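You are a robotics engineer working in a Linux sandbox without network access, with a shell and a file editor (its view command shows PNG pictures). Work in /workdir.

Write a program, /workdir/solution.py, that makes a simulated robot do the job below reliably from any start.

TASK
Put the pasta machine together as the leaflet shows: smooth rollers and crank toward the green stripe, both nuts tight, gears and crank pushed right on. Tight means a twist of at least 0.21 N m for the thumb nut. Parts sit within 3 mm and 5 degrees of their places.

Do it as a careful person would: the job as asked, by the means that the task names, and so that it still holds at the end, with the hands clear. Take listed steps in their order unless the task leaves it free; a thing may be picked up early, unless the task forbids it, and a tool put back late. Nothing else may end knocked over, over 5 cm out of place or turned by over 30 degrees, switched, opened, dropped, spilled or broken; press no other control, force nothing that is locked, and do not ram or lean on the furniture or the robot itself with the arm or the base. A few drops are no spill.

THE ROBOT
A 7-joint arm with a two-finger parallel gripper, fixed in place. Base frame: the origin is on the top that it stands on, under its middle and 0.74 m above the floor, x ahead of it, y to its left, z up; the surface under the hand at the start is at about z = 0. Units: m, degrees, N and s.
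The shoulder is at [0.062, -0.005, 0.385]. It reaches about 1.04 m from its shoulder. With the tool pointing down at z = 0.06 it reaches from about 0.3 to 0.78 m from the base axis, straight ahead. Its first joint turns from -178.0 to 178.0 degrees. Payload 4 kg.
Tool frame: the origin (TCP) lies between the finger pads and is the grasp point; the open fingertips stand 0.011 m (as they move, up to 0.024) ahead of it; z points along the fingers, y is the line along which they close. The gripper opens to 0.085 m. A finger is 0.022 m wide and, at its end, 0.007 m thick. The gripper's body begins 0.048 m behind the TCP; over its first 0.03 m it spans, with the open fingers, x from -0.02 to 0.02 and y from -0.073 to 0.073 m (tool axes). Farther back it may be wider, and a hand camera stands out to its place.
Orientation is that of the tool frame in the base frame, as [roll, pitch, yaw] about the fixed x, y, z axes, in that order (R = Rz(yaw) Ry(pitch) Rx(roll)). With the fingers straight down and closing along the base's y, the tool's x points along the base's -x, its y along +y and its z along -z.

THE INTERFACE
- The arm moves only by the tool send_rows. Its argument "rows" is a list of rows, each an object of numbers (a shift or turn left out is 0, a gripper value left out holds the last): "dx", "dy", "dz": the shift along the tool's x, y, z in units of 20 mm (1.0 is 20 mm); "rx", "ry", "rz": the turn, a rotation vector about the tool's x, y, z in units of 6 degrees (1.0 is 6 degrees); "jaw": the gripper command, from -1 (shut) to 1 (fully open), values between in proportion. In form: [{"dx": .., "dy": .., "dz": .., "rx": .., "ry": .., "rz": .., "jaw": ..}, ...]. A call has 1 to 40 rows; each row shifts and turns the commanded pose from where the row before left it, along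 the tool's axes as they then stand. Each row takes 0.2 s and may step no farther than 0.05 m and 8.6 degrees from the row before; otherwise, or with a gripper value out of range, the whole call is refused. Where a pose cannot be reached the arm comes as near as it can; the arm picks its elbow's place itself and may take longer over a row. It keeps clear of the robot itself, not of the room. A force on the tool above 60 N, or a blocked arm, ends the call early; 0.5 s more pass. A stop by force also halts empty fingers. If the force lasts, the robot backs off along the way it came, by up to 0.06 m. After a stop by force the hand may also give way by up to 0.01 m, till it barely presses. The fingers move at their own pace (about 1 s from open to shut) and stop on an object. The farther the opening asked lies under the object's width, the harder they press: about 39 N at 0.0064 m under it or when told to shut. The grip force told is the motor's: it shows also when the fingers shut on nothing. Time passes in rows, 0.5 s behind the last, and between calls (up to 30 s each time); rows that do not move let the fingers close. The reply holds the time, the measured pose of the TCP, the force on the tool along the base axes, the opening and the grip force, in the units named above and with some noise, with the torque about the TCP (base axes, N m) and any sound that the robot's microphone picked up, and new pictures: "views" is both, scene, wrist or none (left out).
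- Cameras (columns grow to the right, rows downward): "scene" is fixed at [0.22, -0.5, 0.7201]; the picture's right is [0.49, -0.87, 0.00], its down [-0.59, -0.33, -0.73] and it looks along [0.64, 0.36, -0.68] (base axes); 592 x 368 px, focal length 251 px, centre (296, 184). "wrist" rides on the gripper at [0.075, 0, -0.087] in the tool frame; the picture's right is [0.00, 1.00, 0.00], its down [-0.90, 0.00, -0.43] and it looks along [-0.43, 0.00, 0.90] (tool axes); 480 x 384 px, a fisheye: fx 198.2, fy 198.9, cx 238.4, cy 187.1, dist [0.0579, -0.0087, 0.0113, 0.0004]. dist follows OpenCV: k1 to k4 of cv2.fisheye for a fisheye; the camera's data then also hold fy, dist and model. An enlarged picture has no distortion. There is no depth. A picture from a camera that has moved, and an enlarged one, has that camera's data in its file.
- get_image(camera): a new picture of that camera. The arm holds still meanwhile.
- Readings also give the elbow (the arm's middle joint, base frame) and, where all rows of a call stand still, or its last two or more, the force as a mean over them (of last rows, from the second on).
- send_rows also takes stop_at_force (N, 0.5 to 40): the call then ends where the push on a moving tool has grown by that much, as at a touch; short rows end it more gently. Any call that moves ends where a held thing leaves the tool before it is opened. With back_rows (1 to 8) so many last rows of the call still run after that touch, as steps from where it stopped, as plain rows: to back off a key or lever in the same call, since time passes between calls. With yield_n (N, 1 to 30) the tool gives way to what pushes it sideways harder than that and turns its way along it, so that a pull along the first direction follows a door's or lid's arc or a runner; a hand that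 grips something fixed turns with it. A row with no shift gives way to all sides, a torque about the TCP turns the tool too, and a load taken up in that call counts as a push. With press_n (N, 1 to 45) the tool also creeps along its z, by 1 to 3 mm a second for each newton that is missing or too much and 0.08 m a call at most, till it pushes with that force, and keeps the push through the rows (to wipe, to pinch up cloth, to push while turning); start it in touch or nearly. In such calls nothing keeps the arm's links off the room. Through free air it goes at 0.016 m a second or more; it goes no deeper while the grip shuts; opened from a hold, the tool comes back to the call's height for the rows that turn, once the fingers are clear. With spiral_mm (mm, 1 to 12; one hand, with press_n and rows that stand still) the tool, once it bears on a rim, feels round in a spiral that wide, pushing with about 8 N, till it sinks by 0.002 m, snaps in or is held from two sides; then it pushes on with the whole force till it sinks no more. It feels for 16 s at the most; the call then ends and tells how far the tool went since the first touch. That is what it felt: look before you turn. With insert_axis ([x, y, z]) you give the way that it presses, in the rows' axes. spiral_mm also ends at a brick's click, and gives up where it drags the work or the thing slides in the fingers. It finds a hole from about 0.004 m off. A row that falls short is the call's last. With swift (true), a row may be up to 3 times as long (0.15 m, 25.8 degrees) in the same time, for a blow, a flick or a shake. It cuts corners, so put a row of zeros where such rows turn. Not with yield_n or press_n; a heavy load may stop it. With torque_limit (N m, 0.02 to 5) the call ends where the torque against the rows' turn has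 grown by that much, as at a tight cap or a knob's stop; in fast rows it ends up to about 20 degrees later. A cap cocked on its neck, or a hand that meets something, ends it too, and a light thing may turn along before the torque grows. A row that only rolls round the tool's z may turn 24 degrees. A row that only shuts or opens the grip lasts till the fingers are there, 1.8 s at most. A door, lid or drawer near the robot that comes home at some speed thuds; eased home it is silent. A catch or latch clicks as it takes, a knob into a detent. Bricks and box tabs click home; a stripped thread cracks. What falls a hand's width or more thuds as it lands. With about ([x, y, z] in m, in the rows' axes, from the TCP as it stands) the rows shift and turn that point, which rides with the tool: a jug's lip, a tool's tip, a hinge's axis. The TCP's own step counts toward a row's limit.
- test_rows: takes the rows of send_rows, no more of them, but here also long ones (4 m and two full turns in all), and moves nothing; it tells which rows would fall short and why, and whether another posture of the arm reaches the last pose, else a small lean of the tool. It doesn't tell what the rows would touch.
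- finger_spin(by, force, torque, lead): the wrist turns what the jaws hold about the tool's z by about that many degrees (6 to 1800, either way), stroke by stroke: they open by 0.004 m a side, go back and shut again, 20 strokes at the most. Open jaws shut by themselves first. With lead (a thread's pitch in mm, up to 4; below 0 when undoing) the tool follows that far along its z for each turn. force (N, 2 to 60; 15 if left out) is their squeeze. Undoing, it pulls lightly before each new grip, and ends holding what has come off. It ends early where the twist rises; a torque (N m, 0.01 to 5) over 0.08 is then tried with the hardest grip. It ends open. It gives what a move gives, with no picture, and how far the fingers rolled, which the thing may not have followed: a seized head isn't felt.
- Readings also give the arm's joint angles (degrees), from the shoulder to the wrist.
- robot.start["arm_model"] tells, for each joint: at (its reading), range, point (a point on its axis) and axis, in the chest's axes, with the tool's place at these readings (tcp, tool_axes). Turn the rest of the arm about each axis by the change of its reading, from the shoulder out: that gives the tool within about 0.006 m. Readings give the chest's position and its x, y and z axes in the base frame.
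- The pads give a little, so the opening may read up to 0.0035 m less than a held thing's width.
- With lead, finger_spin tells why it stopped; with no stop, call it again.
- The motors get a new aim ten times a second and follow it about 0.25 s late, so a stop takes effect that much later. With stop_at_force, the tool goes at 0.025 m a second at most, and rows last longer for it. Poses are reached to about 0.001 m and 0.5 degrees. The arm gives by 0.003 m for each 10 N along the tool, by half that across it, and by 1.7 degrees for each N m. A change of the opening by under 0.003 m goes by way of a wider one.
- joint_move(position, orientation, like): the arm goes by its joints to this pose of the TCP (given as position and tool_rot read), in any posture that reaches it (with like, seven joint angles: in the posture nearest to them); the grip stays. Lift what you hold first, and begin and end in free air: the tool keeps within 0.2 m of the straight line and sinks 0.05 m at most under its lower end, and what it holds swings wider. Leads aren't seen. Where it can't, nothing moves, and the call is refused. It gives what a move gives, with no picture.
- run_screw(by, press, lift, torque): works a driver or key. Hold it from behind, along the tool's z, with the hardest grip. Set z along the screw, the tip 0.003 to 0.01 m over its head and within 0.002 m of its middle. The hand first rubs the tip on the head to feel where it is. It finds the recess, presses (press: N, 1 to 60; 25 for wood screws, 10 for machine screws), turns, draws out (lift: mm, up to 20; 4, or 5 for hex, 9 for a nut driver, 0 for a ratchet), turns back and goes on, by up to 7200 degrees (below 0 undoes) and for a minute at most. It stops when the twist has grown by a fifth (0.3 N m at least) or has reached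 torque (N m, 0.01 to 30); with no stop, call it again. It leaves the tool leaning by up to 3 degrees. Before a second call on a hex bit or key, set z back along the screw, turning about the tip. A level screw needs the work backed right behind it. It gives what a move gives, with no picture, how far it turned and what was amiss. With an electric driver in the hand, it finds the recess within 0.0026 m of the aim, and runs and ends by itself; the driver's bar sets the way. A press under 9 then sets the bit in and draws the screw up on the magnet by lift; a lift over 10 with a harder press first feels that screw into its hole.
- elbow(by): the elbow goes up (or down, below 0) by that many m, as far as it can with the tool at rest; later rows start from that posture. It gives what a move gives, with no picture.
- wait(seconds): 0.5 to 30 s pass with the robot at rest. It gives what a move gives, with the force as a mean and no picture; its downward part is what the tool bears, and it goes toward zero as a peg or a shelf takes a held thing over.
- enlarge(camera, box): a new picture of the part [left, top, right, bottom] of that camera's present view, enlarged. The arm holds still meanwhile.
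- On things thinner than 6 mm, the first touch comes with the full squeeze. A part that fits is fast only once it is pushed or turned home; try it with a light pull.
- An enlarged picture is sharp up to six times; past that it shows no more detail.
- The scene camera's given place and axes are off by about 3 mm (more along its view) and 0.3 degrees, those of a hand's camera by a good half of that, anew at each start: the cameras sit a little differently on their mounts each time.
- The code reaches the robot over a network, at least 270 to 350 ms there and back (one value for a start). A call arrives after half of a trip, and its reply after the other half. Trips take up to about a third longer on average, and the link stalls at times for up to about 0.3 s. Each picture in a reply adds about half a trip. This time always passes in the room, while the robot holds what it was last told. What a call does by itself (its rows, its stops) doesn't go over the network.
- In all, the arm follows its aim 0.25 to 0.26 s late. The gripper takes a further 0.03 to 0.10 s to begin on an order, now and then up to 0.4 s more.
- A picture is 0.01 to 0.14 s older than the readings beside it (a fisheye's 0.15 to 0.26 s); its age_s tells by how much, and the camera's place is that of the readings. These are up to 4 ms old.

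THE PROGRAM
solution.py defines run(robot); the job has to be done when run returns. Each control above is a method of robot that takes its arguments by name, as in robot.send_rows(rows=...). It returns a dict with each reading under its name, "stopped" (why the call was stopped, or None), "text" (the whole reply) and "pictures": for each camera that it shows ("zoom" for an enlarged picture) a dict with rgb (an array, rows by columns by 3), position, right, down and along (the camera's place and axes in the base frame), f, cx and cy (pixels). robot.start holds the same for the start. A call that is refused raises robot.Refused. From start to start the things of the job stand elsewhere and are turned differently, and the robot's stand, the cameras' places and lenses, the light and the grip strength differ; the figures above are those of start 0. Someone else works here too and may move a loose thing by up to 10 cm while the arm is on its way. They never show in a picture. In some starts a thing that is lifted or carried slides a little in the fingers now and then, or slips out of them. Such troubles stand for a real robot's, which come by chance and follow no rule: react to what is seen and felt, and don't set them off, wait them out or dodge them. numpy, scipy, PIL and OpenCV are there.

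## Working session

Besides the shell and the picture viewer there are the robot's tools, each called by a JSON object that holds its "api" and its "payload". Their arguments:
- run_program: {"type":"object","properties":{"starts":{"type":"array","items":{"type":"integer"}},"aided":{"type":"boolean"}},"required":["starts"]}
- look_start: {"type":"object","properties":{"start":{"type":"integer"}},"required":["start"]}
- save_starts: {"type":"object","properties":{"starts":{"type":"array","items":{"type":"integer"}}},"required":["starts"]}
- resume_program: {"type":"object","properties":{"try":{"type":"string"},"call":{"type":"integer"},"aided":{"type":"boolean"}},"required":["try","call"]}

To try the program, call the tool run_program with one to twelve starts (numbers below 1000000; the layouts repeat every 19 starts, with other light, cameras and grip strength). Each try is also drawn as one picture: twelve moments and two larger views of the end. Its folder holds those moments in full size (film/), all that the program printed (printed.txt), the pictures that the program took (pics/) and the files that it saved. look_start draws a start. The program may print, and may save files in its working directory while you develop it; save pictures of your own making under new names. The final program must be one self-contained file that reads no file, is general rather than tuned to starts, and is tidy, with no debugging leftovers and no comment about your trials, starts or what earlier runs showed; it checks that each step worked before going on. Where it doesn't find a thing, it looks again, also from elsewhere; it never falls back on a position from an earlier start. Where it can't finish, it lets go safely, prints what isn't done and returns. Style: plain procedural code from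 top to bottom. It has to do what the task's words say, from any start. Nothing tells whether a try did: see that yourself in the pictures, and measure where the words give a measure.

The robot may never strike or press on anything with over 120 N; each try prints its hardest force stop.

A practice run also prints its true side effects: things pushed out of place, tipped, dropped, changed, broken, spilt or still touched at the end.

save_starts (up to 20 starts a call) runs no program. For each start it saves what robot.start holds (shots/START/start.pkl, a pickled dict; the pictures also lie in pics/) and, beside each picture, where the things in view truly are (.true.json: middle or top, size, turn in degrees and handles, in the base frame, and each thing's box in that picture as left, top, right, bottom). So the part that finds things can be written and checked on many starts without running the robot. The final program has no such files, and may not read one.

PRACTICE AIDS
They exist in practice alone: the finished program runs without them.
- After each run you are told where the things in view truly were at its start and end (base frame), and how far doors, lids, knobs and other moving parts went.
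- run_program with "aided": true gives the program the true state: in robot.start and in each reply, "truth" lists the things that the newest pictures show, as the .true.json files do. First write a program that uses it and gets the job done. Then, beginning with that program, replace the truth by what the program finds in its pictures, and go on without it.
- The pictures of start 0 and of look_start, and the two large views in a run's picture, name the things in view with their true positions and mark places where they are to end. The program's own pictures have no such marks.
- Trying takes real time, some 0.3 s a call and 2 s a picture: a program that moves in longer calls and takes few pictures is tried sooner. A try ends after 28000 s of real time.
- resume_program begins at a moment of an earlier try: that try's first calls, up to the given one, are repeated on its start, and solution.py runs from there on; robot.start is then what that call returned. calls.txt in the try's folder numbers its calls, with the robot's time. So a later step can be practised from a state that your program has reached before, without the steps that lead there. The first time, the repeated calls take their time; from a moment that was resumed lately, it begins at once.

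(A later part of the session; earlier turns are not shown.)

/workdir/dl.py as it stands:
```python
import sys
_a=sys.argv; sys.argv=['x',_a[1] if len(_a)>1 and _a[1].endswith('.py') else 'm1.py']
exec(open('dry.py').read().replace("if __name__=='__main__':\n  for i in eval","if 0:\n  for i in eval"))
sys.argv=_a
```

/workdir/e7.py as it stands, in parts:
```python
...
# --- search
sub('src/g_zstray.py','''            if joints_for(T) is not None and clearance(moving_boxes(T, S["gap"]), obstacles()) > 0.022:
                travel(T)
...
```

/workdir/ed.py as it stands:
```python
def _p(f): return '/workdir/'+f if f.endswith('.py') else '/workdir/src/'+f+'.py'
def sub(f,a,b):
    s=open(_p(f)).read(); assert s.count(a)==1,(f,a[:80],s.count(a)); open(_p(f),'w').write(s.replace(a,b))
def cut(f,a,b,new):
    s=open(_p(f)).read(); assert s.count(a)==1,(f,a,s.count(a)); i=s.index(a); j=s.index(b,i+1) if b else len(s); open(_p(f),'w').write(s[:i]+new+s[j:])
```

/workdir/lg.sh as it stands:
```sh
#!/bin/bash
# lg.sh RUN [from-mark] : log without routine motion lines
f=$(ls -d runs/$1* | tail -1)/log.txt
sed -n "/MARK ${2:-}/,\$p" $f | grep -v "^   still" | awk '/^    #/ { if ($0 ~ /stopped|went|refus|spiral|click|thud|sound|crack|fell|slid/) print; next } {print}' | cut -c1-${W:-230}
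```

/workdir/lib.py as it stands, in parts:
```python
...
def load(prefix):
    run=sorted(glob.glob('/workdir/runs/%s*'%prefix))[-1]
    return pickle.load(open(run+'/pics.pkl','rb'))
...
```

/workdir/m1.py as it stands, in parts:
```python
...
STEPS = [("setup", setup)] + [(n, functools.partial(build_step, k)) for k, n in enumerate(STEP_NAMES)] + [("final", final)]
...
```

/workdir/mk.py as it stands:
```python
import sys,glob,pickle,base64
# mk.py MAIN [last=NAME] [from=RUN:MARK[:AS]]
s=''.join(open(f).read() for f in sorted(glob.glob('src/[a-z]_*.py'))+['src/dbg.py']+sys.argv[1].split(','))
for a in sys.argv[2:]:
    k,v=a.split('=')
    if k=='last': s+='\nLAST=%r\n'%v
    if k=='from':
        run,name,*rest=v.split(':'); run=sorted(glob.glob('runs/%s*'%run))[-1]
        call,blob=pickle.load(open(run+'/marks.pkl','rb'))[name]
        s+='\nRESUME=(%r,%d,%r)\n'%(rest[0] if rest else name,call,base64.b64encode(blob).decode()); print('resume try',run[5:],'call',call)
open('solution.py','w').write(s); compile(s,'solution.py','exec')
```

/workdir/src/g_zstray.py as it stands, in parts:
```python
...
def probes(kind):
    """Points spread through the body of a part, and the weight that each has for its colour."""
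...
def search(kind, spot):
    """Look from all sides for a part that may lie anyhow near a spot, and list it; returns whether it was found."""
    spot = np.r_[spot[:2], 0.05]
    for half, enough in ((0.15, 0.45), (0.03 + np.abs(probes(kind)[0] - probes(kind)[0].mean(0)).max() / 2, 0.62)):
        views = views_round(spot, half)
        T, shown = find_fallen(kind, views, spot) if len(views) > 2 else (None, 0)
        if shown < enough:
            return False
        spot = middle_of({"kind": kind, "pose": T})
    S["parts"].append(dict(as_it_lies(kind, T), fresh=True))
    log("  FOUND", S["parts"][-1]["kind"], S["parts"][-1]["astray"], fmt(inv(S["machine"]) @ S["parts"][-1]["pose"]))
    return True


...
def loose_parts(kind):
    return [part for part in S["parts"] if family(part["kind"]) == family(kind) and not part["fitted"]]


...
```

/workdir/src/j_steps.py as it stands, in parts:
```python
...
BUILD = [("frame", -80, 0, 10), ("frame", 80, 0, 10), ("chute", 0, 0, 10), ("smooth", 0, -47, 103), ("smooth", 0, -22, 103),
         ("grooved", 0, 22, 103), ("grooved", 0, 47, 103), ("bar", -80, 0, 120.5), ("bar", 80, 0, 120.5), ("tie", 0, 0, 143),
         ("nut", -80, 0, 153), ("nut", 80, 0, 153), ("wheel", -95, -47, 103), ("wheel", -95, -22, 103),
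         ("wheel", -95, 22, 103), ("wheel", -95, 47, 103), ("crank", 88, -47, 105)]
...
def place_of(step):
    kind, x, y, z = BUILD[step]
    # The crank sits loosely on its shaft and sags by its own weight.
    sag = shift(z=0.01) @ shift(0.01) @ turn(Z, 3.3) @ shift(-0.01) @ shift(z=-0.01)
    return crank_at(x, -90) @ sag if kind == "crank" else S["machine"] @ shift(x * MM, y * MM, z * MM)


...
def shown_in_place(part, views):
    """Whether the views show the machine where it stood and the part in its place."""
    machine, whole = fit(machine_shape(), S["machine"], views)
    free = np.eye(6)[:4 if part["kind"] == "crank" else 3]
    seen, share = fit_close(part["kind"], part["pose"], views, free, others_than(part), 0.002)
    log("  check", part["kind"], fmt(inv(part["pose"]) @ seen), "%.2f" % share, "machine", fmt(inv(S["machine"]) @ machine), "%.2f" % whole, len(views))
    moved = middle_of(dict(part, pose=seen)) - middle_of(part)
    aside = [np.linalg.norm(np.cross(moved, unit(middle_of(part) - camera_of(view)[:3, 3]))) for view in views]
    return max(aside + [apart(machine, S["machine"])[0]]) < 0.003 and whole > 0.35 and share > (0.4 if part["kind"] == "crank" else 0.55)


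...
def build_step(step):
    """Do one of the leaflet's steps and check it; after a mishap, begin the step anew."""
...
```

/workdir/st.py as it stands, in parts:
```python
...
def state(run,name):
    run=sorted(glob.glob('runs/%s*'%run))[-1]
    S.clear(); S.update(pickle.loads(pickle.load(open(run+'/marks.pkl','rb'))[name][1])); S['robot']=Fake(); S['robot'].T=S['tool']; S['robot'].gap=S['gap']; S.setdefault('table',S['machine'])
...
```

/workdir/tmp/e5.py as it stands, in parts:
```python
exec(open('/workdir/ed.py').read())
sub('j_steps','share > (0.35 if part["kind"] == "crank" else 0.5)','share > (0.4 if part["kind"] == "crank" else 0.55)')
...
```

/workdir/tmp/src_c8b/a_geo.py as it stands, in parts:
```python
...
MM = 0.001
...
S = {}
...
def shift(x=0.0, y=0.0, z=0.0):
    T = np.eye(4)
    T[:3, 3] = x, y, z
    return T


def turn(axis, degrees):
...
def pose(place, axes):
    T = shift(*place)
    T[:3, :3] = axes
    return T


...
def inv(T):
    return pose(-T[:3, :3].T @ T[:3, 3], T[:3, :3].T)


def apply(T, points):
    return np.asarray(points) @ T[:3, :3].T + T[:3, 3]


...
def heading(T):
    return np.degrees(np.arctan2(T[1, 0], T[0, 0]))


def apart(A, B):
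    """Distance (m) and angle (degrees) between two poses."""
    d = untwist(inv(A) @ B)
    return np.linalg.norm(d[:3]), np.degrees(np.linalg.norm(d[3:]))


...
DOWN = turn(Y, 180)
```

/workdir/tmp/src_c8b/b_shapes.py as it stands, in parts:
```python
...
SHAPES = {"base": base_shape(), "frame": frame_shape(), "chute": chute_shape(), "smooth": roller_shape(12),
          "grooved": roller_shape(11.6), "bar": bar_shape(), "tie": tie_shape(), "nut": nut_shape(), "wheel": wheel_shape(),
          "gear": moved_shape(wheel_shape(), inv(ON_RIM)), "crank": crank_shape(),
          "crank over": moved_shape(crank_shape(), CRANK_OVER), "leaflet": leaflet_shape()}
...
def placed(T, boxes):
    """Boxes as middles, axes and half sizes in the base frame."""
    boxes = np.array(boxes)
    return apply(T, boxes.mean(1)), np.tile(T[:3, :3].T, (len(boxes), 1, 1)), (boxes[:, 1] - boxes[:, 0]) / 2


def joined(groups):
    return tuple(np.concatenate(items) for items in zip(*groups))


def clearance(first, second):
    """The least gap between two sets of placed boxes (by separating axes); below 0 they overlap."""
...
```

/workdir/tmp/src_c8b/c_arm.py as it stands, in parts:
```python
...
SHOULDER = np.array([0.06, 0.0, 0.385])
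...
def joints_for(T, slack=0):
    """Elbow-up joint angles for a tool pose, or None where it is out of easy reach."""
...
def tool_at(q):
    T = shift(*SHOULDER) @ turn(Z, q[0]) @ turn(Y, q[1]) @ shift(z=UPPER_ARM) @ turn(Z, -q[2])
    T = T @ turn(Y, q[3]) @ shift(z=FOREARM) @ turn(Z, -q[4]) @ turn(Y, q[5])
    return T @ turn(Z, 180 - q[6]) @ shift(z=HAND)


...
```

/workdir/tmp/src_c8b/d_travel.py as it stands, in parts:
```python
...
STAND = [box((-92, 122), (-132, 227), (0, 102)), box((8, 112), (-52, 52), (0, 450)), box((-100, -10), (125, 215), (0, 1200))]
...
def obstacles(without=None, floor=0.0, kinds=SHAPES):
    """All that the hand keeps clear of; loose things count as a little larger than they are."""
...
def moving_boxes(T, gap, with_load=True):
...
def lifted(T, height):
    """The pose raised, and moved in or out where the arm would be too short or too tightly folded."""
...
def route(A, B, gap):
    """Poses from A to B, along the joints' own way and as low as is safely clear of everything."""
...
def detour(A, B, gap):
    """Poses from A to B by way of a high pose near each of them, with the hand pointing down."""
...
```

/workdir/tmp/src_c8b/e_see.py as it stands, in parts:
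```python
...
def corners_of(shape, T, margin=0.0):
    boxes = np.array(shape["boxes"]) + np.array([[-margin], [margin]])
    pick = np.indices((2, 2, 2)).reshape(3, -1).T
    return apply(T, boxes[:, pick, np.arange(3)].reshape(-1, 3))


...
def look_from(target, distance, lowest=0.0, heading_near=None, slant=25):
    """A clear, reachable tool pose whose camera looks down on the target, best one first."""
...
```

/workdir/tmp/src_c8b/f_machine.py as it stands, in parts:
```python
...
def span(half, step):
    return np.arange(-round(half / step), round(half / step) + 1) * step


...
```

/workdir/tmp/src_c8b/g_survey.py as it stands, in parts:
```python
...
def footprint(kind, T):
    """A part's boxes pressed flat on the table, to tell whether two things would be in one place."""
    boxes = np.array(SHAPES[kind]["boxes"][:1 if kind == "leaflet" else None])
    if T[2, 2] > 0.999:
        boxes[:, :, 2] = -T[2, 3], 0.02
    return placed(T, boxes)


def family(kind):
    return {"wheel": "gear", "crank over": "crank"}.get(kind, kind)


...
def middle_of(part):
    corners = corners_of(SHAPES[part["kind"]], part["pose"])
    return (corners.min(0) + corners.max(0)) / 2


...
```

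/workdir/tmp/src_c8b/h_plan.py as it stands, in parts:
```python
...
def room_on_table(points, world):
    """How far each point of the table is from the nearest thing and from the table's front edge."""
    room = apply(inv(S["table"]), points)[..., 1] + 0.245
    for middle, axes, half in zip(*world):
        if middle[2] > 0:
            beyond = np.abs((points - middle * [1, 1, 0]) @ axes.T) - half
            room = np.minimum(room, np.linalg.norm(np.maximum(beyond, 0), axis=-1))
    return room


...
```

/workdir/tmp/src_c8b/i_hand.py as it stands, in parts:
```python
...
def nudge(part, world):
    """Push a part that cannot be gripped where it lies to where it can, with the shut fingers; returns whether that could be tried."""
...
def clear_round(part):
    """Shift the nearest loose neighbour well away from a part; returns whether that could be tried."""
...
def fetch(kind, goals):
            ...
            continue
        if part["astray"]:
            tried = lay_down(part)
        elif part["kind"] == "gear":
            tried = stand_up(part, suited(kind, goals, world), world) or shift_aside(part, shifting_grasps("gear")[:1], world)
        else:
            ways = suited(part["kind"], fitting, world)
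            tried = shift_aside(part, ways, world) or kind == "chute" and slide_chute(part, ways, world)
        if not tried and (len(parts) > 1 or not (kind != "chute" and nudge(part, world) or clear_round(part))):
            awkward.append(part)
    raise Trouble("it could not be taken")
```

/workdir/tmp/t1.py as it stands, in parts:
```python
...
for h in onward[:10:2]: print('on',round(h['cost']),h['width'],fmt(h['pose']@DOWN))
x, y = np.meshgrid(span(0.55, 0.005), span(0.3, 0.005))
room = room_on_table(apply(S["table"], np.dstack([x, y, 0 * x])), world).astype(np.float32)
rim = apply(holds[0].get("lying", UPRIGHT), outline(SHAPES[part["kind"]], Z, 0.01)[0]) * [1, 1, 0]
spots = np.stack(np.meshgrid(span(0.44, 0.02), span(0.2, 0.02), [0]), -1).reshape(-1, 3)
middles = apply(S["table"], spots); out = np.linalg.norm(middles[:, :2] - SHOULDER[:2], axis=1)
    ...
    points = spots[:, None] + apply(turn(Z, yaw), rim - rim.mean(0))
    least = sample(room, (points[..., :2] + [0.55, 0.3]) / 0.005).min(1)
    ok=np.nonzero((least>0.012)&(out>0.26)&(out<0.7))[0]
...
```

```bash
cd /workdir && cat > tmp/e1.py <<'EOF'
exec(open('/workdir/ed.py').read())
sub('h_plan','''    """How far each point of the table is from the nearest thing and from the table's front edge."""
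    room = apply(inv(S["table"]), points)[..., 1] + 0.245
''','''    """How far each point of the table is from the nearest thing and from the table's edges."""
    x, y, z = np.moveaxis(apply(inv(S["table"]), points), -1, 0)
    room = np.min([y + 0.245, 0.35 - y, 0.575 - np.abs(x)], axis=0)
''')
sub('h_plan','''    x, y = np.meshgrid(span(0.55, 0.005), span(0.3, 0.005))''','''    x, y = np.meshgrid(span(0.6, 0.005), span(0.36, 0.005))''')
sub('h_plan','''span(0.44, 0.02), span(0.2, 0.02), [0])''','''span(0.52, 0.02), span(0.26, 0.02), [0])''')
sub('h_plan','''+ [0.55, 0.3]) / 0.005''','''+ [0.6, 0.36]) / 0.005''')
sub('i_hand','''        if not tried and (len(parts) > 1 or not (kind != "chute" and nudge(part, world) or clear_round(part))):
            awkward.append(part)
''','''        if not tried and (part["astray"] or len(parts) == 1):
            tried = kind != "chute" and nudge(part, world) or clear_round(part)
        if not tried:
            awkward.append(part)
''')
sub('g_zstray','''    spot = np.r_[spot[:2], 0.05]
    for half, enough in ((0.15, 0.45), (0.03 + np.abs(probes(kind)[0] - probes(kind)[0].mean(0)).max() / 2, 0.62)):
''','''    spot, enough = np.r_[spot[:2], 0.05], 0.45
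    for half in (0.15, 0.03 + np.abs(probes(kind)[0] - probes(kind)[0].mean(0)).max() / 2):
''')
sub('g_zstray','''        spot = middle_of({"kind": kind, "pose": T})
''','''        spot, enough = middle_of({"kind": kind, "pose": T}), 0.5 if shown > 0.8 else 0.62
''')
sub('j_steps','''    return max(aside + [apart(machine, S["machine"])[0]]) < 0.003 and whole > 0.35 and share > (0.4 if part["kind"] == "crank" else 0.55)
''','''    play, enough = (0.006, 0.4) if part["kind"] == "crank" else (0.003, 0.55)
    return max(aside) < play and share > enough and apart(machine, S["machine"])[0] < 0.003 and whole > 0.35
''')
EOF
python3 tmp/e1.py
cat > tmp/tfar.py <<'EOF'
# dry statistics: the part to be taken is moved 5-10 cm and turned up to 90 deg.   tfar.py HALF SEEDS [rmin]
import sys,warnings; warnings.simplefilter("ignore")
ARGS=sys.argv[1:]; sys.argv=['x']
exec(open('st.py').read())
_forget=forget; LASTF=[]
def forget(part): LASTF.append(part); return _forget(part)
def find_again(kind,spots):
    p=LASTF.pop(); p['fresh']=True; p['tries']=0; S['parts'].append(p); OUT.append('search')
names=[n for n,f in STEPS]
runs={}
for r in sorted(glob.glob('runs/02[379]_*')):
    try:
        if 'crank' in pickle.load(open(r+'/marks.pkl','rb')): runs[int(r.split('start')[1])%19]=r[5:]
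    except Exception: pass
runs=[runs[k] for k in sorted(runs)][int(ARGS[0])::2]
tot=Counter(); far=Counter(); bad=Counter()
for r in runs:
  for k in range(17):
    stepname=names[k+1]; kind=BUILD[k][0]
    for seed in range(int(ARGS[1])):
        state(r,stepname)
        S['robot'].last=0.03; S['held']=None
        rng=np.random.default_rng(seed*10000+int(r[-2:])*100+k); M=S['machine']
        ps=loose_parts(kind)
        if not ps or any(p['astray'] for p in S['parts']): break
        p=min(ps,key=lambda p:apart(p['pose'],place_of(k))[0])
        for t in range(100):
            a=rng.uniform(0,6.28); d=rng.uniform(0.05,0.1); T=shift(d*np.cos(a),d*np.sin(a))@p['pose']@turn(Z,rng.uniform(-90,90))
            m=apply(inv(M),corners_of(SHAPES[p['kind']],T))
            if m[:,1].min()>-0.25 and abs(m[:,0]).max()<0.58 and clearance(footprint(p['kind'],T),joined([placed(np.eye(4),STAND)]+[footprint(q['kind'],q['pose']) for q in S['parts'] if q is not p]))>0.01: break
        else: continue
        p['pose']=T; OUT.clear(); tot[family(kind)]+=1; rr=np.linalg.norm(middle_of(p)[:2]-SHOULDER[:2])
        if 0.3<rr<0.76: continue
        far[family(kind)]+=1
        for o in loose_parts(kind):
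            if o is not p: o.update(fitted=True)
        st0={k:v for k,v in S.items() if k!='robot'}; st0=pickle.dumps(st0); t=time.time()
        try: build_step(k); ok='ok'
        except (Trouble,RuntimeError) as e:
            ok='FAIL '+str(e); bad[family(kind)]+=1
            open('tmp/far_%s_%s_%d.pkl'%(stepname,r[-2:],seed),'wb').write(st0)
        acts=[o.split()[1] for o in OUT if o.startswith('stage') and not o.endswith('None')]
        if ok!='ok' or any('nudge' in a or 'rake' in a for a in acts): print(stepname,r[-2:],seed,'r %.2f'%rr,'off radial %.0f'%(abs((heading(T)+90*(kind in('frame','bar'))-np.degrees(np.arctan2(T[1,3],T[0,3]-0.06))+90)%180-90)),ok,acts,'%.0fs'%(time.time()-t),flush=True)
print(tot,far,bad)
EOF
(timeout 560 python3 tmp/tfar.py 0 2 > tmp/far0.txt 2>&1 &) ; python3 mk.py m1.py last=frame2 from=029_start57:frame1
```

```text
resume try 029_start57 call 45
```

{"api": "resume_program", "payload": {"try": "029_start57", "call": 56, "aided": true}}

```text
start 57: the program ran to its end; ended at 350 s after 79 calls; force stops 0; side effects: none; picture: runs/030_start57/film.png
truly, at the start (base frame, m): side frame middle [0.541, -0.248, 0.062], turned 133.0 degrees; bearing bar middle [0.672, -0.331, 0.011], turned -125.0 degrees; side frame middle [0.328, 0.035, 0.062], turned 137.0 degrees; bearing bar middle [0.274, 0.179, 0.011], turned -110.0 degrees; pasta chute middle [0.722, -0.501, 0.031], turned -138.0 degrees; smooth roller middle [0.817, -0.187, 0.012], turned 40.0 degrees; roller gear middle [0.723, -0.055, 0.007], turned 157.0 degrees; smooth roller middle [0.751, -0.196, 0.012], turned 45.0 degrees; roller gear middle [0.622, -0.159, 0.007], turned 155.0 degrees; grooved roller middle [0.443, 0.241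, 0.012], turned 43.0 degrees; roller gear middle [0.622, 0.033, 0.007], turned 154.0 degrees; grooved roller middle [0.377, 0.222, 0.012], turned 43.0 degrees; roller gear middle [0.571, 0.075, 0.007], turned -110.0 degrees; tie bar middle [0.829, -0.128, 0.005], turned 133.0 degrees; roller crank middle [0.234, 0.058, 0.01], turned 143.0 degrees; thumb nut middle [0.64, -0.058, 0.007], turned -130.0 degrees
truly, at the end (base frame, m): side frame middle [0.228, 0.348, 0.062], turned 105.0 degrees; bearing bar middle [0.672, -0.331, 0.011], turned -125.0 degrees; side frame middle [0.328, 0.035, 0.062], turned 137.0 degrees; bearing bar middle [0.274, 0.179, 0.011], turned -110.0 degrees; pasta chute middle [0.722, -0.501, 0.031], turned -138.0 degrees; smooth roller middle [0.817, -0.187, 0.012], turned 40.0 degrees; roller gear middle [0.723, -0.055, 0.007], turned 157.0 degrees; smooth roller middle [0.751, -0.196, 0.012], turned 45.0 degrees; roller gear middle [0.622, -0.159, 0.007], turned 155.0 degrees; grooved roller middle [0.443, 0.241, 0.012], turned 43.0 degrees; roller gear middle [0.622, 0.033, 0.007], turned 154.0 degrees; grooved roller middle [0.377, 0.222, 0.012], turned 43.0 degrees; roller gear middle [0.571, 0.075, 0.007], turned -110.0 degrees; tie bar middle [0.829, -0.128, 0.005], turned 133.0 degrees; roller crank middle [0.234, 0.058, 0.01], turned 143.0 degrees; thumb nut middle [0.64, -0.058, 0.007], turned -130.0 degrees
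solution.py:2086: UserWarning: Gimbal lock detected. Setting third angle to zero since it is not possible to uniquely determine all angles.
  tried = lay_down(part)
mishap frame1 T no clear way for the hand None
mishap frame1 T no clear way for the hand None
TROUBLE frame1 Trouble('no clear way for the hand')
```

```bash
cd /workdir && W=170 ./lg.sh 030_start57 frame1 | grep -v "^    found" | head -60; grep -n "#" runs/030_start57/log.txt | tail -22 | cut -c1-170; cat tmp/far0.txt
```

```text
== MARK frame1 call 45 real 76
   moved frame []
  FOUND frame True (-125.0 67.3 18.8 | 61.2 -85.1 124.4)
plan frame (-125.0 67.3 18.8 | 61.2 -85.1 124.4) None
stage lay frame 0 None
stage lay None 40 (0.024, 14, '(19.8 0.0 61.4 | -180.0 -88.5 -0.0)', '(480.0 -98.5 14.0 | 90.0 -90.0 0.0)')
  close frame (0.1 -0.8 -0.4 | -0.0 -0.0 -0.0) 0.61
  held frame (0.0 -0.6 0.3 | -0.0 0.5 -0.1) 0.54 (0.1 -0.7 0.2 | -0.0 0.7 -0.1) 0.52
    #83 t232 (480.4 -160.7 34.6 | 0.3 -1.3 -89.9) F [-0.4 -0.1 -2.8] M [ 0.01 -0.03  0.  ] g23.7/21 q 57 51 -8 116 31 13 133 stopped in row 5: FORCE
  FOUND frame True (480.7 -99.4 14.4 | -177.8 -87.1 -92.2)
plan frame (480.7 -99.4 14.4 | -177.8 -87.1 -92.2) None
stage lay frame 40 (0.024, 56, '(16.4 0.0 70.8 | 0.0 51.0 0.0)', '(480.0 -140.0 0.0 | 0.0 0.0 150.0)')
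  close frame (0.0 0.6 -0.0 | 0.0 -0.0 -0.0) 0.80
  held frame (-0.6 0.1 0.5 | 0.1 0.3 -0.1) 0.25 (-0.6 0.2 0.4 | 0.1 -5.0 -0.0) 0.47
    #118 t342 (466.3 -131.3 70.6 | -0.1 50.8 149.8) F [-0.8  0.8 -3.3] M [0.01 0.09 0.  ] g23.8/21 q 31 67 11 139 -112 68 -155 stopped in row 6: FORCE
MISHAP Trouble('no clear way for the hand') None
MISHAP Trouble('no clear way for the hand') None
TROUBLE Traceback (most recent call last):
  File "solution.py", line 2529, in run
    step()
    ~~~~^^
  File "solution.py", line 2386, in build_step
    raise mishap or Trouble("it would not go right into its place")
  File "solution.py", line 2373, in build_step
    recover(mishap)
    ~~~~~~~^^^^^^^^
  File "solution.py", line 2508, in recover
    _recover(mishap)
    ~~~~~~~~^^^^^^^^
  File "solution.py", line 2363, in recover
    locate_machine()
    ~~~~~~~~~~~~~~^^
  File "solution.py", line 953, in locate_machine
    if "machine" in S and calibrate():
                          ~~~~~~~~~^^
  File "solution.py", line 935, in calibrate
    travel(flat(*T[:2, 3], azimuth + swing - 180, 0.24) @ DOWN @ shift(x=-0.03))
    ~~~~~~^^^^^^^^^^^^^^^^^^^^^^^^^^^^^^^^^^^^^^^^^^^^^^^^^^^^^^^^^^^^^^^^^^^^^^
  File "solution.py", line 550, in travel
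    raise Trouble("no clear way for the hand")
<run_path>.Trouble: no clear way for the hand

49:    #90 t245 (498.4 -88.7 264.7 | -0.1 -0.1 -104.8) F [0.4 0.4 0. ] M [-0.03 -0.04  0.05] g85.3/0 q 47 18 -27 117 11 47 129
50:    #92 t246 (498.4 -88.8 264.6 | -0.1 -0.1 -104.8) F [-0.5  1.5 -0.1] M [ 0.04  0.03 -0.01] g85.3/0 q 47 18 -27 117 11 47 129 short: row 1
51:    #93 t249 (561.8 -259.6 264.9 | -0.1 -0.1 -105.3) F [-0.8  0.8 -0.5] M [ 0.02  0.02 -0.01] g85.3/0 q 55 38 -23 82 16 63 129
52:    #95 t252 (433.2 -328.3 262.9 | 0.0 0.0 -104.8) F [-0.1  0.2  0.3] M [-0.01  0.02  0.02] g85.3/0 q 41 42 -22 74 16 66 146
57:    #97 t266 (459.8 -236.0 287.9 | 0.2 0.3 -105.4) F [-0.  -0.3  0.6] M [ 0.02 -0.01 -0.01] g85.3/0 q 41 31 -25 91 14 61 140
58:    #98 t267 (459.9 -236.2 287.8 | 0.2 0.3 -105.3) F [-0.1 -0.8  0.8] M [-0.03 -0.01  0.03] g85.3/0 q 41 31 -25 91 14 61 140
59:    #100 t270 (460.0 -236.1 287.9 | 0.2 0.3 -105.3) F [-0.1  0.2 -0.7] M [0.01 0.02 0.  ] g85.3/0 q 50 29 -10 92 5 60 148 short: row 1
60:    #101 t272 (501.5 -89.0 287.9 | -0.1 0.0 -104.9) F [ 0.1  0.4 -0.2] M [-0.01 -0.01  0.01] g85.3/0 q 57 14 -15 115 5 52 135
61:    #103 t275 (559.0 -257.5 288.2 | -0.1 0.0 -104.9) F [-0.8  0.3 -0.1] M [ 0.02 -0.01 -0.01] g85.3/0 q 61 35 -11 81 7 65 137
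62:    #105 t278 (435.3 -332.6 287.1 | -0.1 0.1 -105.0) F [-0.2 -0.1  0.8] M [-0.01  0.05 -0.01] g85.3/0 q 48 40 -10 71 7 69 152
70:    #107 t303 (435.4 -332.5 287.2 | -0.1 -0.0 -105.0) F [-0.1  0.1 -0.5] M [-0.04  0.02  0.02] g31.8/0 q 48 40 -10 71 7 69 152
71:    #108 t310 (480.1 -210.9 73.0 | -0.3 -41.6 90.3) F [-0.4  0.4  1.3] M [0.02 0.02 0.03] g31.8/0 q 65 75 25 55 -27 96 4
73:    #110 t314 (479.7 -169.4 28.3 | 0.1 -42.1 90.0) F [-0.1  0.4  0.4] M [-0.02  0.01  0.01] g31.8/0 q 68 76 25 65 -29 87 7
74:    #111 t315 (480.0 -169.6 28.6 | 0.1 -42.0 90.0) F [ 1.1 -1.3  0.9] M [0.04 0.16 0.01] g23.8/21 q 68 76 25 65 -29 87 7
75:    #112 t317 (479.9 -171.3 52.1 | 0.1 -42.0 90.0) F [-0.2  0.2 -2.8] M [-0.04  0.03 -0.03] g23.8/21 q 68 74 25 66 -28 89 7
76:    #113 t319 (479.9 -171.4 51.9 | 0.1 -42.0 90.0) F [-0.2 -0.6 -3.5] M [-0.04 -0.01  0.02] g23.8/20 q 59 72 6 65 -12 85 -4 short: row 1
77:    #114 t329 (537.3 -87.6 160.9 | 31.6 -32.4 -27.0) F [-0.9 -0.4 -2.9] M [-0.02  0.02  0.04] g23.8/21 q 47 45 7 118 -55 57 -56
78:    #115 t337 (465.0 -131.5 98.6 | -0.1 51.2 149.7) F [-0.9  0.6 -4.4] M [0.04 0.01 0.01] g23.8/21 q 31 62 12 140 -110 67 -158
80:    #117 t340 (464.7 -130.4 73.4 | -0.2 50.8 149.8) F [ 0.4 -0.3 -3.7] M [0.05 0.09 0.  ] g23.8/21 q 31 67 11 139 -112 68 -156
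81:    #118 t342 (466.3 -131.3 70.6 | -0.1 50.8 149.8) F [-0.8  0.8 -3.3] M [0.01 0.09 0.  ] g23.8/21 q 31 67 11 139 -112 68 -155 stopped in row 6: FORCE
82:    #119 t344 (466.4 -131.5 70.7 | -0.1 50.8 150.3) F [ 0.3  0.1 -0.1] M [0.   0.01 0.03] g31.9/0 q 31 67 11 138 -112 68 -156
83:    #120 t345 (437.8 -115.7 95.8 | 0.0 50.7 150.3) F [-0.3 -0.1  0.5] M [-0.01  0.01 -0.02] g31.9/0 q 26 63 14 140 -104 67 -157
bar1 44 0 r 0.84 off radial 83 ok ['nudge130'] 1s
chute 52 0 r 0.89 off radial 74 FAIL it could not be taken ['bar'] 3s
roller4 56 0 r 0.84 off radial 82 ok ['nudge50', 'grooved'] 10s
Counter({'gear': 80, 'smooth': 40, 'grooved': 40, 'bar': 40, 'nut': 40, 'frame': 39, 'chute': 20, 'crank': 20, 'tie': 19}) Counter({'smooth': 21, 'chute': 17, 'crank': 14, 'bar': 14, 'grooved': 13, 'frame': 9, 'tie': 4, 'gear': 1, 'nut': 1}) Counter({'chute': 1})
```

```bash
cd /workdir && cat > tmp/t1.py <<'EOF'
import sys,warnings; warnings.simplefilter("ignore"); sys.argv=['x']
exec(open('st.py').read())
state('029_start57','frame1')
def P(x,y,z,r,p,yw): return S['machine']@pose(np.array([x,y,z])*MM,Rotation.from_euler('xyz',[r,p,yw],degrees=True).as_matrix())
fr=min(loose_parts('frame'),key=lambda p:apply(inv(S['machine']),p['pose'][:3,3])[0])
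fr['pose']=P(480,-140,0,0,0,150)
A=P(437.8,-115.7,95.8,0,50.7,150.3)@inv(DOWN); S['tool']=A; S['gap']=0.032
print(joints_for(A,5),joints_for(A,40),clearance(moving_boxes(A,0.032),obstacles()))
for h in (0.02,0.05,0.1,0.15,0.2): print(h,joints_for(lifted(A,h),40),clearance(moving_boxes(lifted(A,h),0.032),obstacles()))
q=joints_for(A,40)
for swing in (0,25,-25,50,-50):
    stop=tool_at([q[0] + swing, 17, 0, 100, 0, 63, q[6] * 0.95]); print(swing,route(A,stop,0.032) is not None,clearance(moving_boxes(stop,0.032),obstacles()))
B=look_from(middle_of(fr)*[1,1,0],0.38,0.19)
print(B is not None and joints_for(B), B is not None and (route(A,B,0.032) is not None, detour(A,B,0.032) is not None))
EOF
python3 tmp/t1.py; sed -n 83,100p runs/030_start57/log.txt | cut -c1-160; cat src/f_machine.py
```

```text
[  14.7805   61.82      0.      139.9789 -106.4358   53.7816 -152.5954] [  14.7805   61.82      0.      139.9789 -106.4358   53.7816 -152.5954] 0.013294761719572374
0.02 [  14.7805   57.4185    0.      140.1103 -103.3505   52.6833 -157.7474] 0.013319990630854336
0.05 [  14.7805   50.8955    0.      140.1103  -98.3506   51.4529 -165.8721] 0.01876821489926061
0.1 [  14.7805   40.2457    0.      140.1103  -89.7382   50.6975 -179.54  ] 0.04
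0.15 [ 14.7805  29.5443   0.     140.1103 -81.1058  51.5565 166.7457] 0.04
0.2 [ 14.7805  18.875    0.     139.0587 -72.4399  54.255  152.4288] 0.04
0 False 0.04
25 False 0.04
-25 False 0.04
50 False 0.04
-50 False 0.04
[  67.8935   25.5836    0.       95.4306   -0.       58.9858 -157.8935] (False, False)
    #120 t345 (437.8 -115.7 95.8 | 0.0 50.7 150.3) F [-0.3 -0.1  0.5] M [-0.01  0.01 -0.02] g31.9/0 q 26 63 14 140 -104 67 -157
MISHAP Trouble('no clear way for the hand') None
MISHAP Trouble('no clear way for the hand') None
TROUBLE Traceback (most recent call last):
  File "solution.py", line 2529, in run
    step()
    ~~~~^^
  File "solution.py", line 2386, in build_step
    raise mishap or Trouble("it would not go right into its place")
  File "solution.py", line 2373, in build_step
    recover(mishap)
    ~~~~~~~^^^^^^^^
  File "solution.py", line 2508, in recover
    _recover(mishap)
    ~~~~~~~~^^^^^^^^
  File "solution.py", line 2363, in recover
    locate_machine()
    ~~~~~~~~~~~~~~^^


# ---------------------------------------------------------------- finding the machine's base

def green_stripes(view, camera):
    """Poses that the base would have for each green strip in a view, the likeliest first."""
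    x, y = np.meshgrid(np.arange(0.15, 0.95, 0.002), np.arange(-0.65, 0.65, 0.002))
    points = apply(inv(camera), np.stack([x, y, np.full_like(x, 0.01)], -1))
    pixels = project(view, points)
    top = sample(view["rgb"], pixels).astype(np.float32) + 8
    seen = inside(view, pixels) & (points[..., 2] > 0.1)
    green = np.log(top[..., 1] / np.maximum(top[..., 0], top[..., 2])) * seen
    mask = cv2.morphologyEx((green > 0.08).astype(np.uint8), cv2.MORPH_CLOSE, np.ones((15, 15), np.uint8))
    count, labels = cv2.connectedComponents(mask)
    found = []
    for label in range(1, count):
        spots = np.c_[x[labels == label], y[labels == label]]
        if len(spots) < 40:
            continue
        sizes, axes = np.linalg.eigh(np.cov(spots.T))
        width, length = np.sqrt(12 * np.abs(sizes))
        if width > 0.035 or not 0.07 < length < 0.16:
            continue
        sides = []
        for flip in (0, 180):
            T = flat(*spots.mean(0), np.degrees(np.arctan2(axes[1, 1], axes[0, 1])) + flip) @ shift(y=0.068)
            plate = apply(T, [(a, b, 0.01) for a in np.linspace(-0.06, 0.06, 7) for b in np.linspace(-0.04, 0.04, 7)])
            redness = np.median(sample(view["rgb"], project(view, apply(inv(camera), plate))[None])[..., 0])
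            sides.append((apart(T, S["machine"])[1] if "machine" in S else redness, flip, T))
        found.append((abs(length - 0.12), min(sides)[2]))
    return [T for error, T in sorted(found, key=lambda item: item[0])]


def twists(ways):
    poses = np.tile(np.eye(4), (len(ways), 1, 1))
    poses[:, :3, :3], poses[:, :3, 3] = Rotation.from_rotvec(ways[:, 3:]).as_matrix(), ways[:, :3]
    return poses


def apply_each(poses, points):
    return points @ poses[:, :3, :3].transpose(0, 2, 1) + poses[:, None, :3, 3]


def edges_to_match(shape, T, views, others, blur, most=200):
    """For each view that shows a shape: the view, its edges, and points of the shape's edges with the way that they run."""
    matches = []
    for view in views:
        points, directions = visible_edges(shape, T, view, others, 0.003)
        if len(points) >= 4:
            every = max(1, len(points) // most)
            nx, ny = pixels_and_normals(view, T, points[::every], directions[::every])[1].T
            field = cv2.GaussianBlur(edge_field(view["tones"]), (0, 0), blur)
            matches.append((view, field, points[::every], np.stack([nx * nx - ny * ny, 2 * nx * ny], 1)))
    return matches


def contrast(matches, poses):
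    """How much contrast the edges lie on, for each of some poses close to the one that they were drawn for."""
    score = np.zeros(len(poses))
    for view, field, points, normals in matches:
        pixels = project(view, apply_each(inv(camera_of(view)) @ poses, points))
        score += (sample(field, pixels) * normals).sum(2).mean(1) / len(matches)
    return score


def slide_to_edges(shape, T, views, ranges, free=ON_TABLE, others=(), blur=2.0):
    """Try a grid of small moves; returns the poses whose edges lie on more contrast than those next to them, best first."""
    poses = T @ twists(np.stack(np.meshgrid(*ranges, indexing="ij"), -1).reshape(-1, len(ranges)) @ free)
    score = contrast(edges_to_match(shape, T, views, others, blur), poses)
    peaks = np.nonzero(maximum_filter(score.reshape([len(steps) for steps in ranges]), 3).ravel() == score)[0]
    return list(poses[peaks[np.argsort(-score[peaks])][:4]])


def edge_field(tones):
    """Each pixel's edge as a vector at twice the angle of its normal; strong edges all count alike."""
    gx, gy = cv2.Sobel(tones, cv2.CV_32F, 1, 0) / 8, cv2.Sobel(tones, cv2.CV_32F, 0, 1) / 8
    xx, yy, xy = (gx * gx).sum(2), (gy * gy).sum(2), (gx * gy).sum(2)
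    return np.stack([xx - yy, 2 * xy], -1) / (xx + yy + 25)[..., None]


def span(half, step):
    return np.arange(-round(half / step), round(half / step) + 1) * step


def fitted_parts():
    return [part for part in S["parts"] if part["fitted"] and part["kind"] != "base"]


def move_machine(T):
    """Take the machine, with all that is fitted on it, to stand at a new pose."""
    if not S["parts"]:
        S["parts"] = [{"kind": "base", "pose": T, "fitted": True, "astray": False},
                      {"kind": "leaflet", "pose": T @ shift(y=0.16), "fitted": False, "astray": False}]
    for part in S["parts"]:
        if part["fitted"]:
            part["pose"] = T @ inv(S.get("machine", T)) @ part["pose"]
    S["machine"] = T


def machine_shape():
    """The base and all that is fitted on it as one shape."""
    shapes = [SHAPES["base"]] + [moved_shape(SHAPES[part["kind"]], inv(S["machine"]) @ part["pose"]) for part in fitted_parts()]
    return {key: [item for shape in shapes for item in shape[key]] for key in new_shape()}


def rough_places():
    """Look for the green stripe from one spot after another; yields each pose at which a nearer view shows the machine."""
    shape = machine_shape()
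    for spot in ((0.5, 0), (0.45, 0.3), (0.45, -0.3), (0.65, 0)):
        follow([lifted(S["tool"], max(0.41 - S["tool"][2, 3], 0))])
        T = look_from(np.r_[spot, 0], 0.48, 0.38)
        if T is None or not swing_to(T):
            continue
        wide = S["robot"].get_image(camera="wrist")["pictures"]["wrist"]
        keep("wide", wide)
        wide, scene = view_of(wide), view_of(S["robot"].start["pictures"]["scene"])
        for guess in green_stripes(wide, camera_of(wide))[:2] + green_stripes(scene, scene["told"])[:1]:
            T = look_from(guess[:3, 3], 0.44, 0.33)
            if T is None:
                continue
            travel(T)
            view = photograph(corners_of(SHAPES["base"], guess, 0.03))
            guess = (green_stripes(view, camera_of(view)) + [guess])[0]
            view = hues_only(view)
            guess = slide_to_edges(shape, guess, [view], (span(0.012, 0.002), span(0.008, 0.002), span(0.07, 0.014)))[0]
            guess, share = fit(shape, guess, [view])
            log("base guess", fmt(guess), share)
            if share > 0.3:
                yield guess


def calibrate():
    """Fit the base and the hand camera's mounting to views from all round; returns whether they agree."""
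    T, views = S["machine"], []
    azimuth = np.degrees(np.arctan2(T[1, 3], T[0, 3] - SHOULDER[0]))
    for swing in (-135, -45, 45, 135) if S["joints"][6] < 0 else (135, 45, -45, -135):
        travel(flat(*T[:2, 3], azimuth + swing - 180, 0.24) @ DOWN @ shift(x=-0.03))
        set_gap(0.085)
        views.append(photograph(apply(T, [(x, y, 0.01) for x in (-0.11, 0.11) for y in (-0.08, 0.08)])))
        for side in (-1, 1):
            views.append(photograph(apply(T, [(0.08 * side, 0, 0.16)])))
    mount, others = S["mount"], fitted_parts()
    T = fit(SHAPES["base"], T, [hues_only(view) for view in views[::3]], ON_TABLE, others, (12, 8, 5, 3), calibrate=True)[0]
    T, share = fit(SHAPES["base"], T, views, ON_TABLE, others, (4, 3, 2.5, 2, 2), calibrate=True)
    log("cal", fmt(T), share, S["mount"][:3] * 1000, np.degrees(S["mount"][3:]))
    if share > 0.55:
        move_machine(T)
    else:
        S["mount"] = mount
    return share > 0.55


def locate_machine():
    """Find where the machine stands: at its last known place if it is still there, else by its stripe."""
    if "machine" in S and calibrate():
        return
    for guess in rough_places():
        move_machine(guess)
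        if calibrate():
            S.setdefault("table", S["machine"])
            return
    raise Trouble("the base with its green stripe was not found")
```

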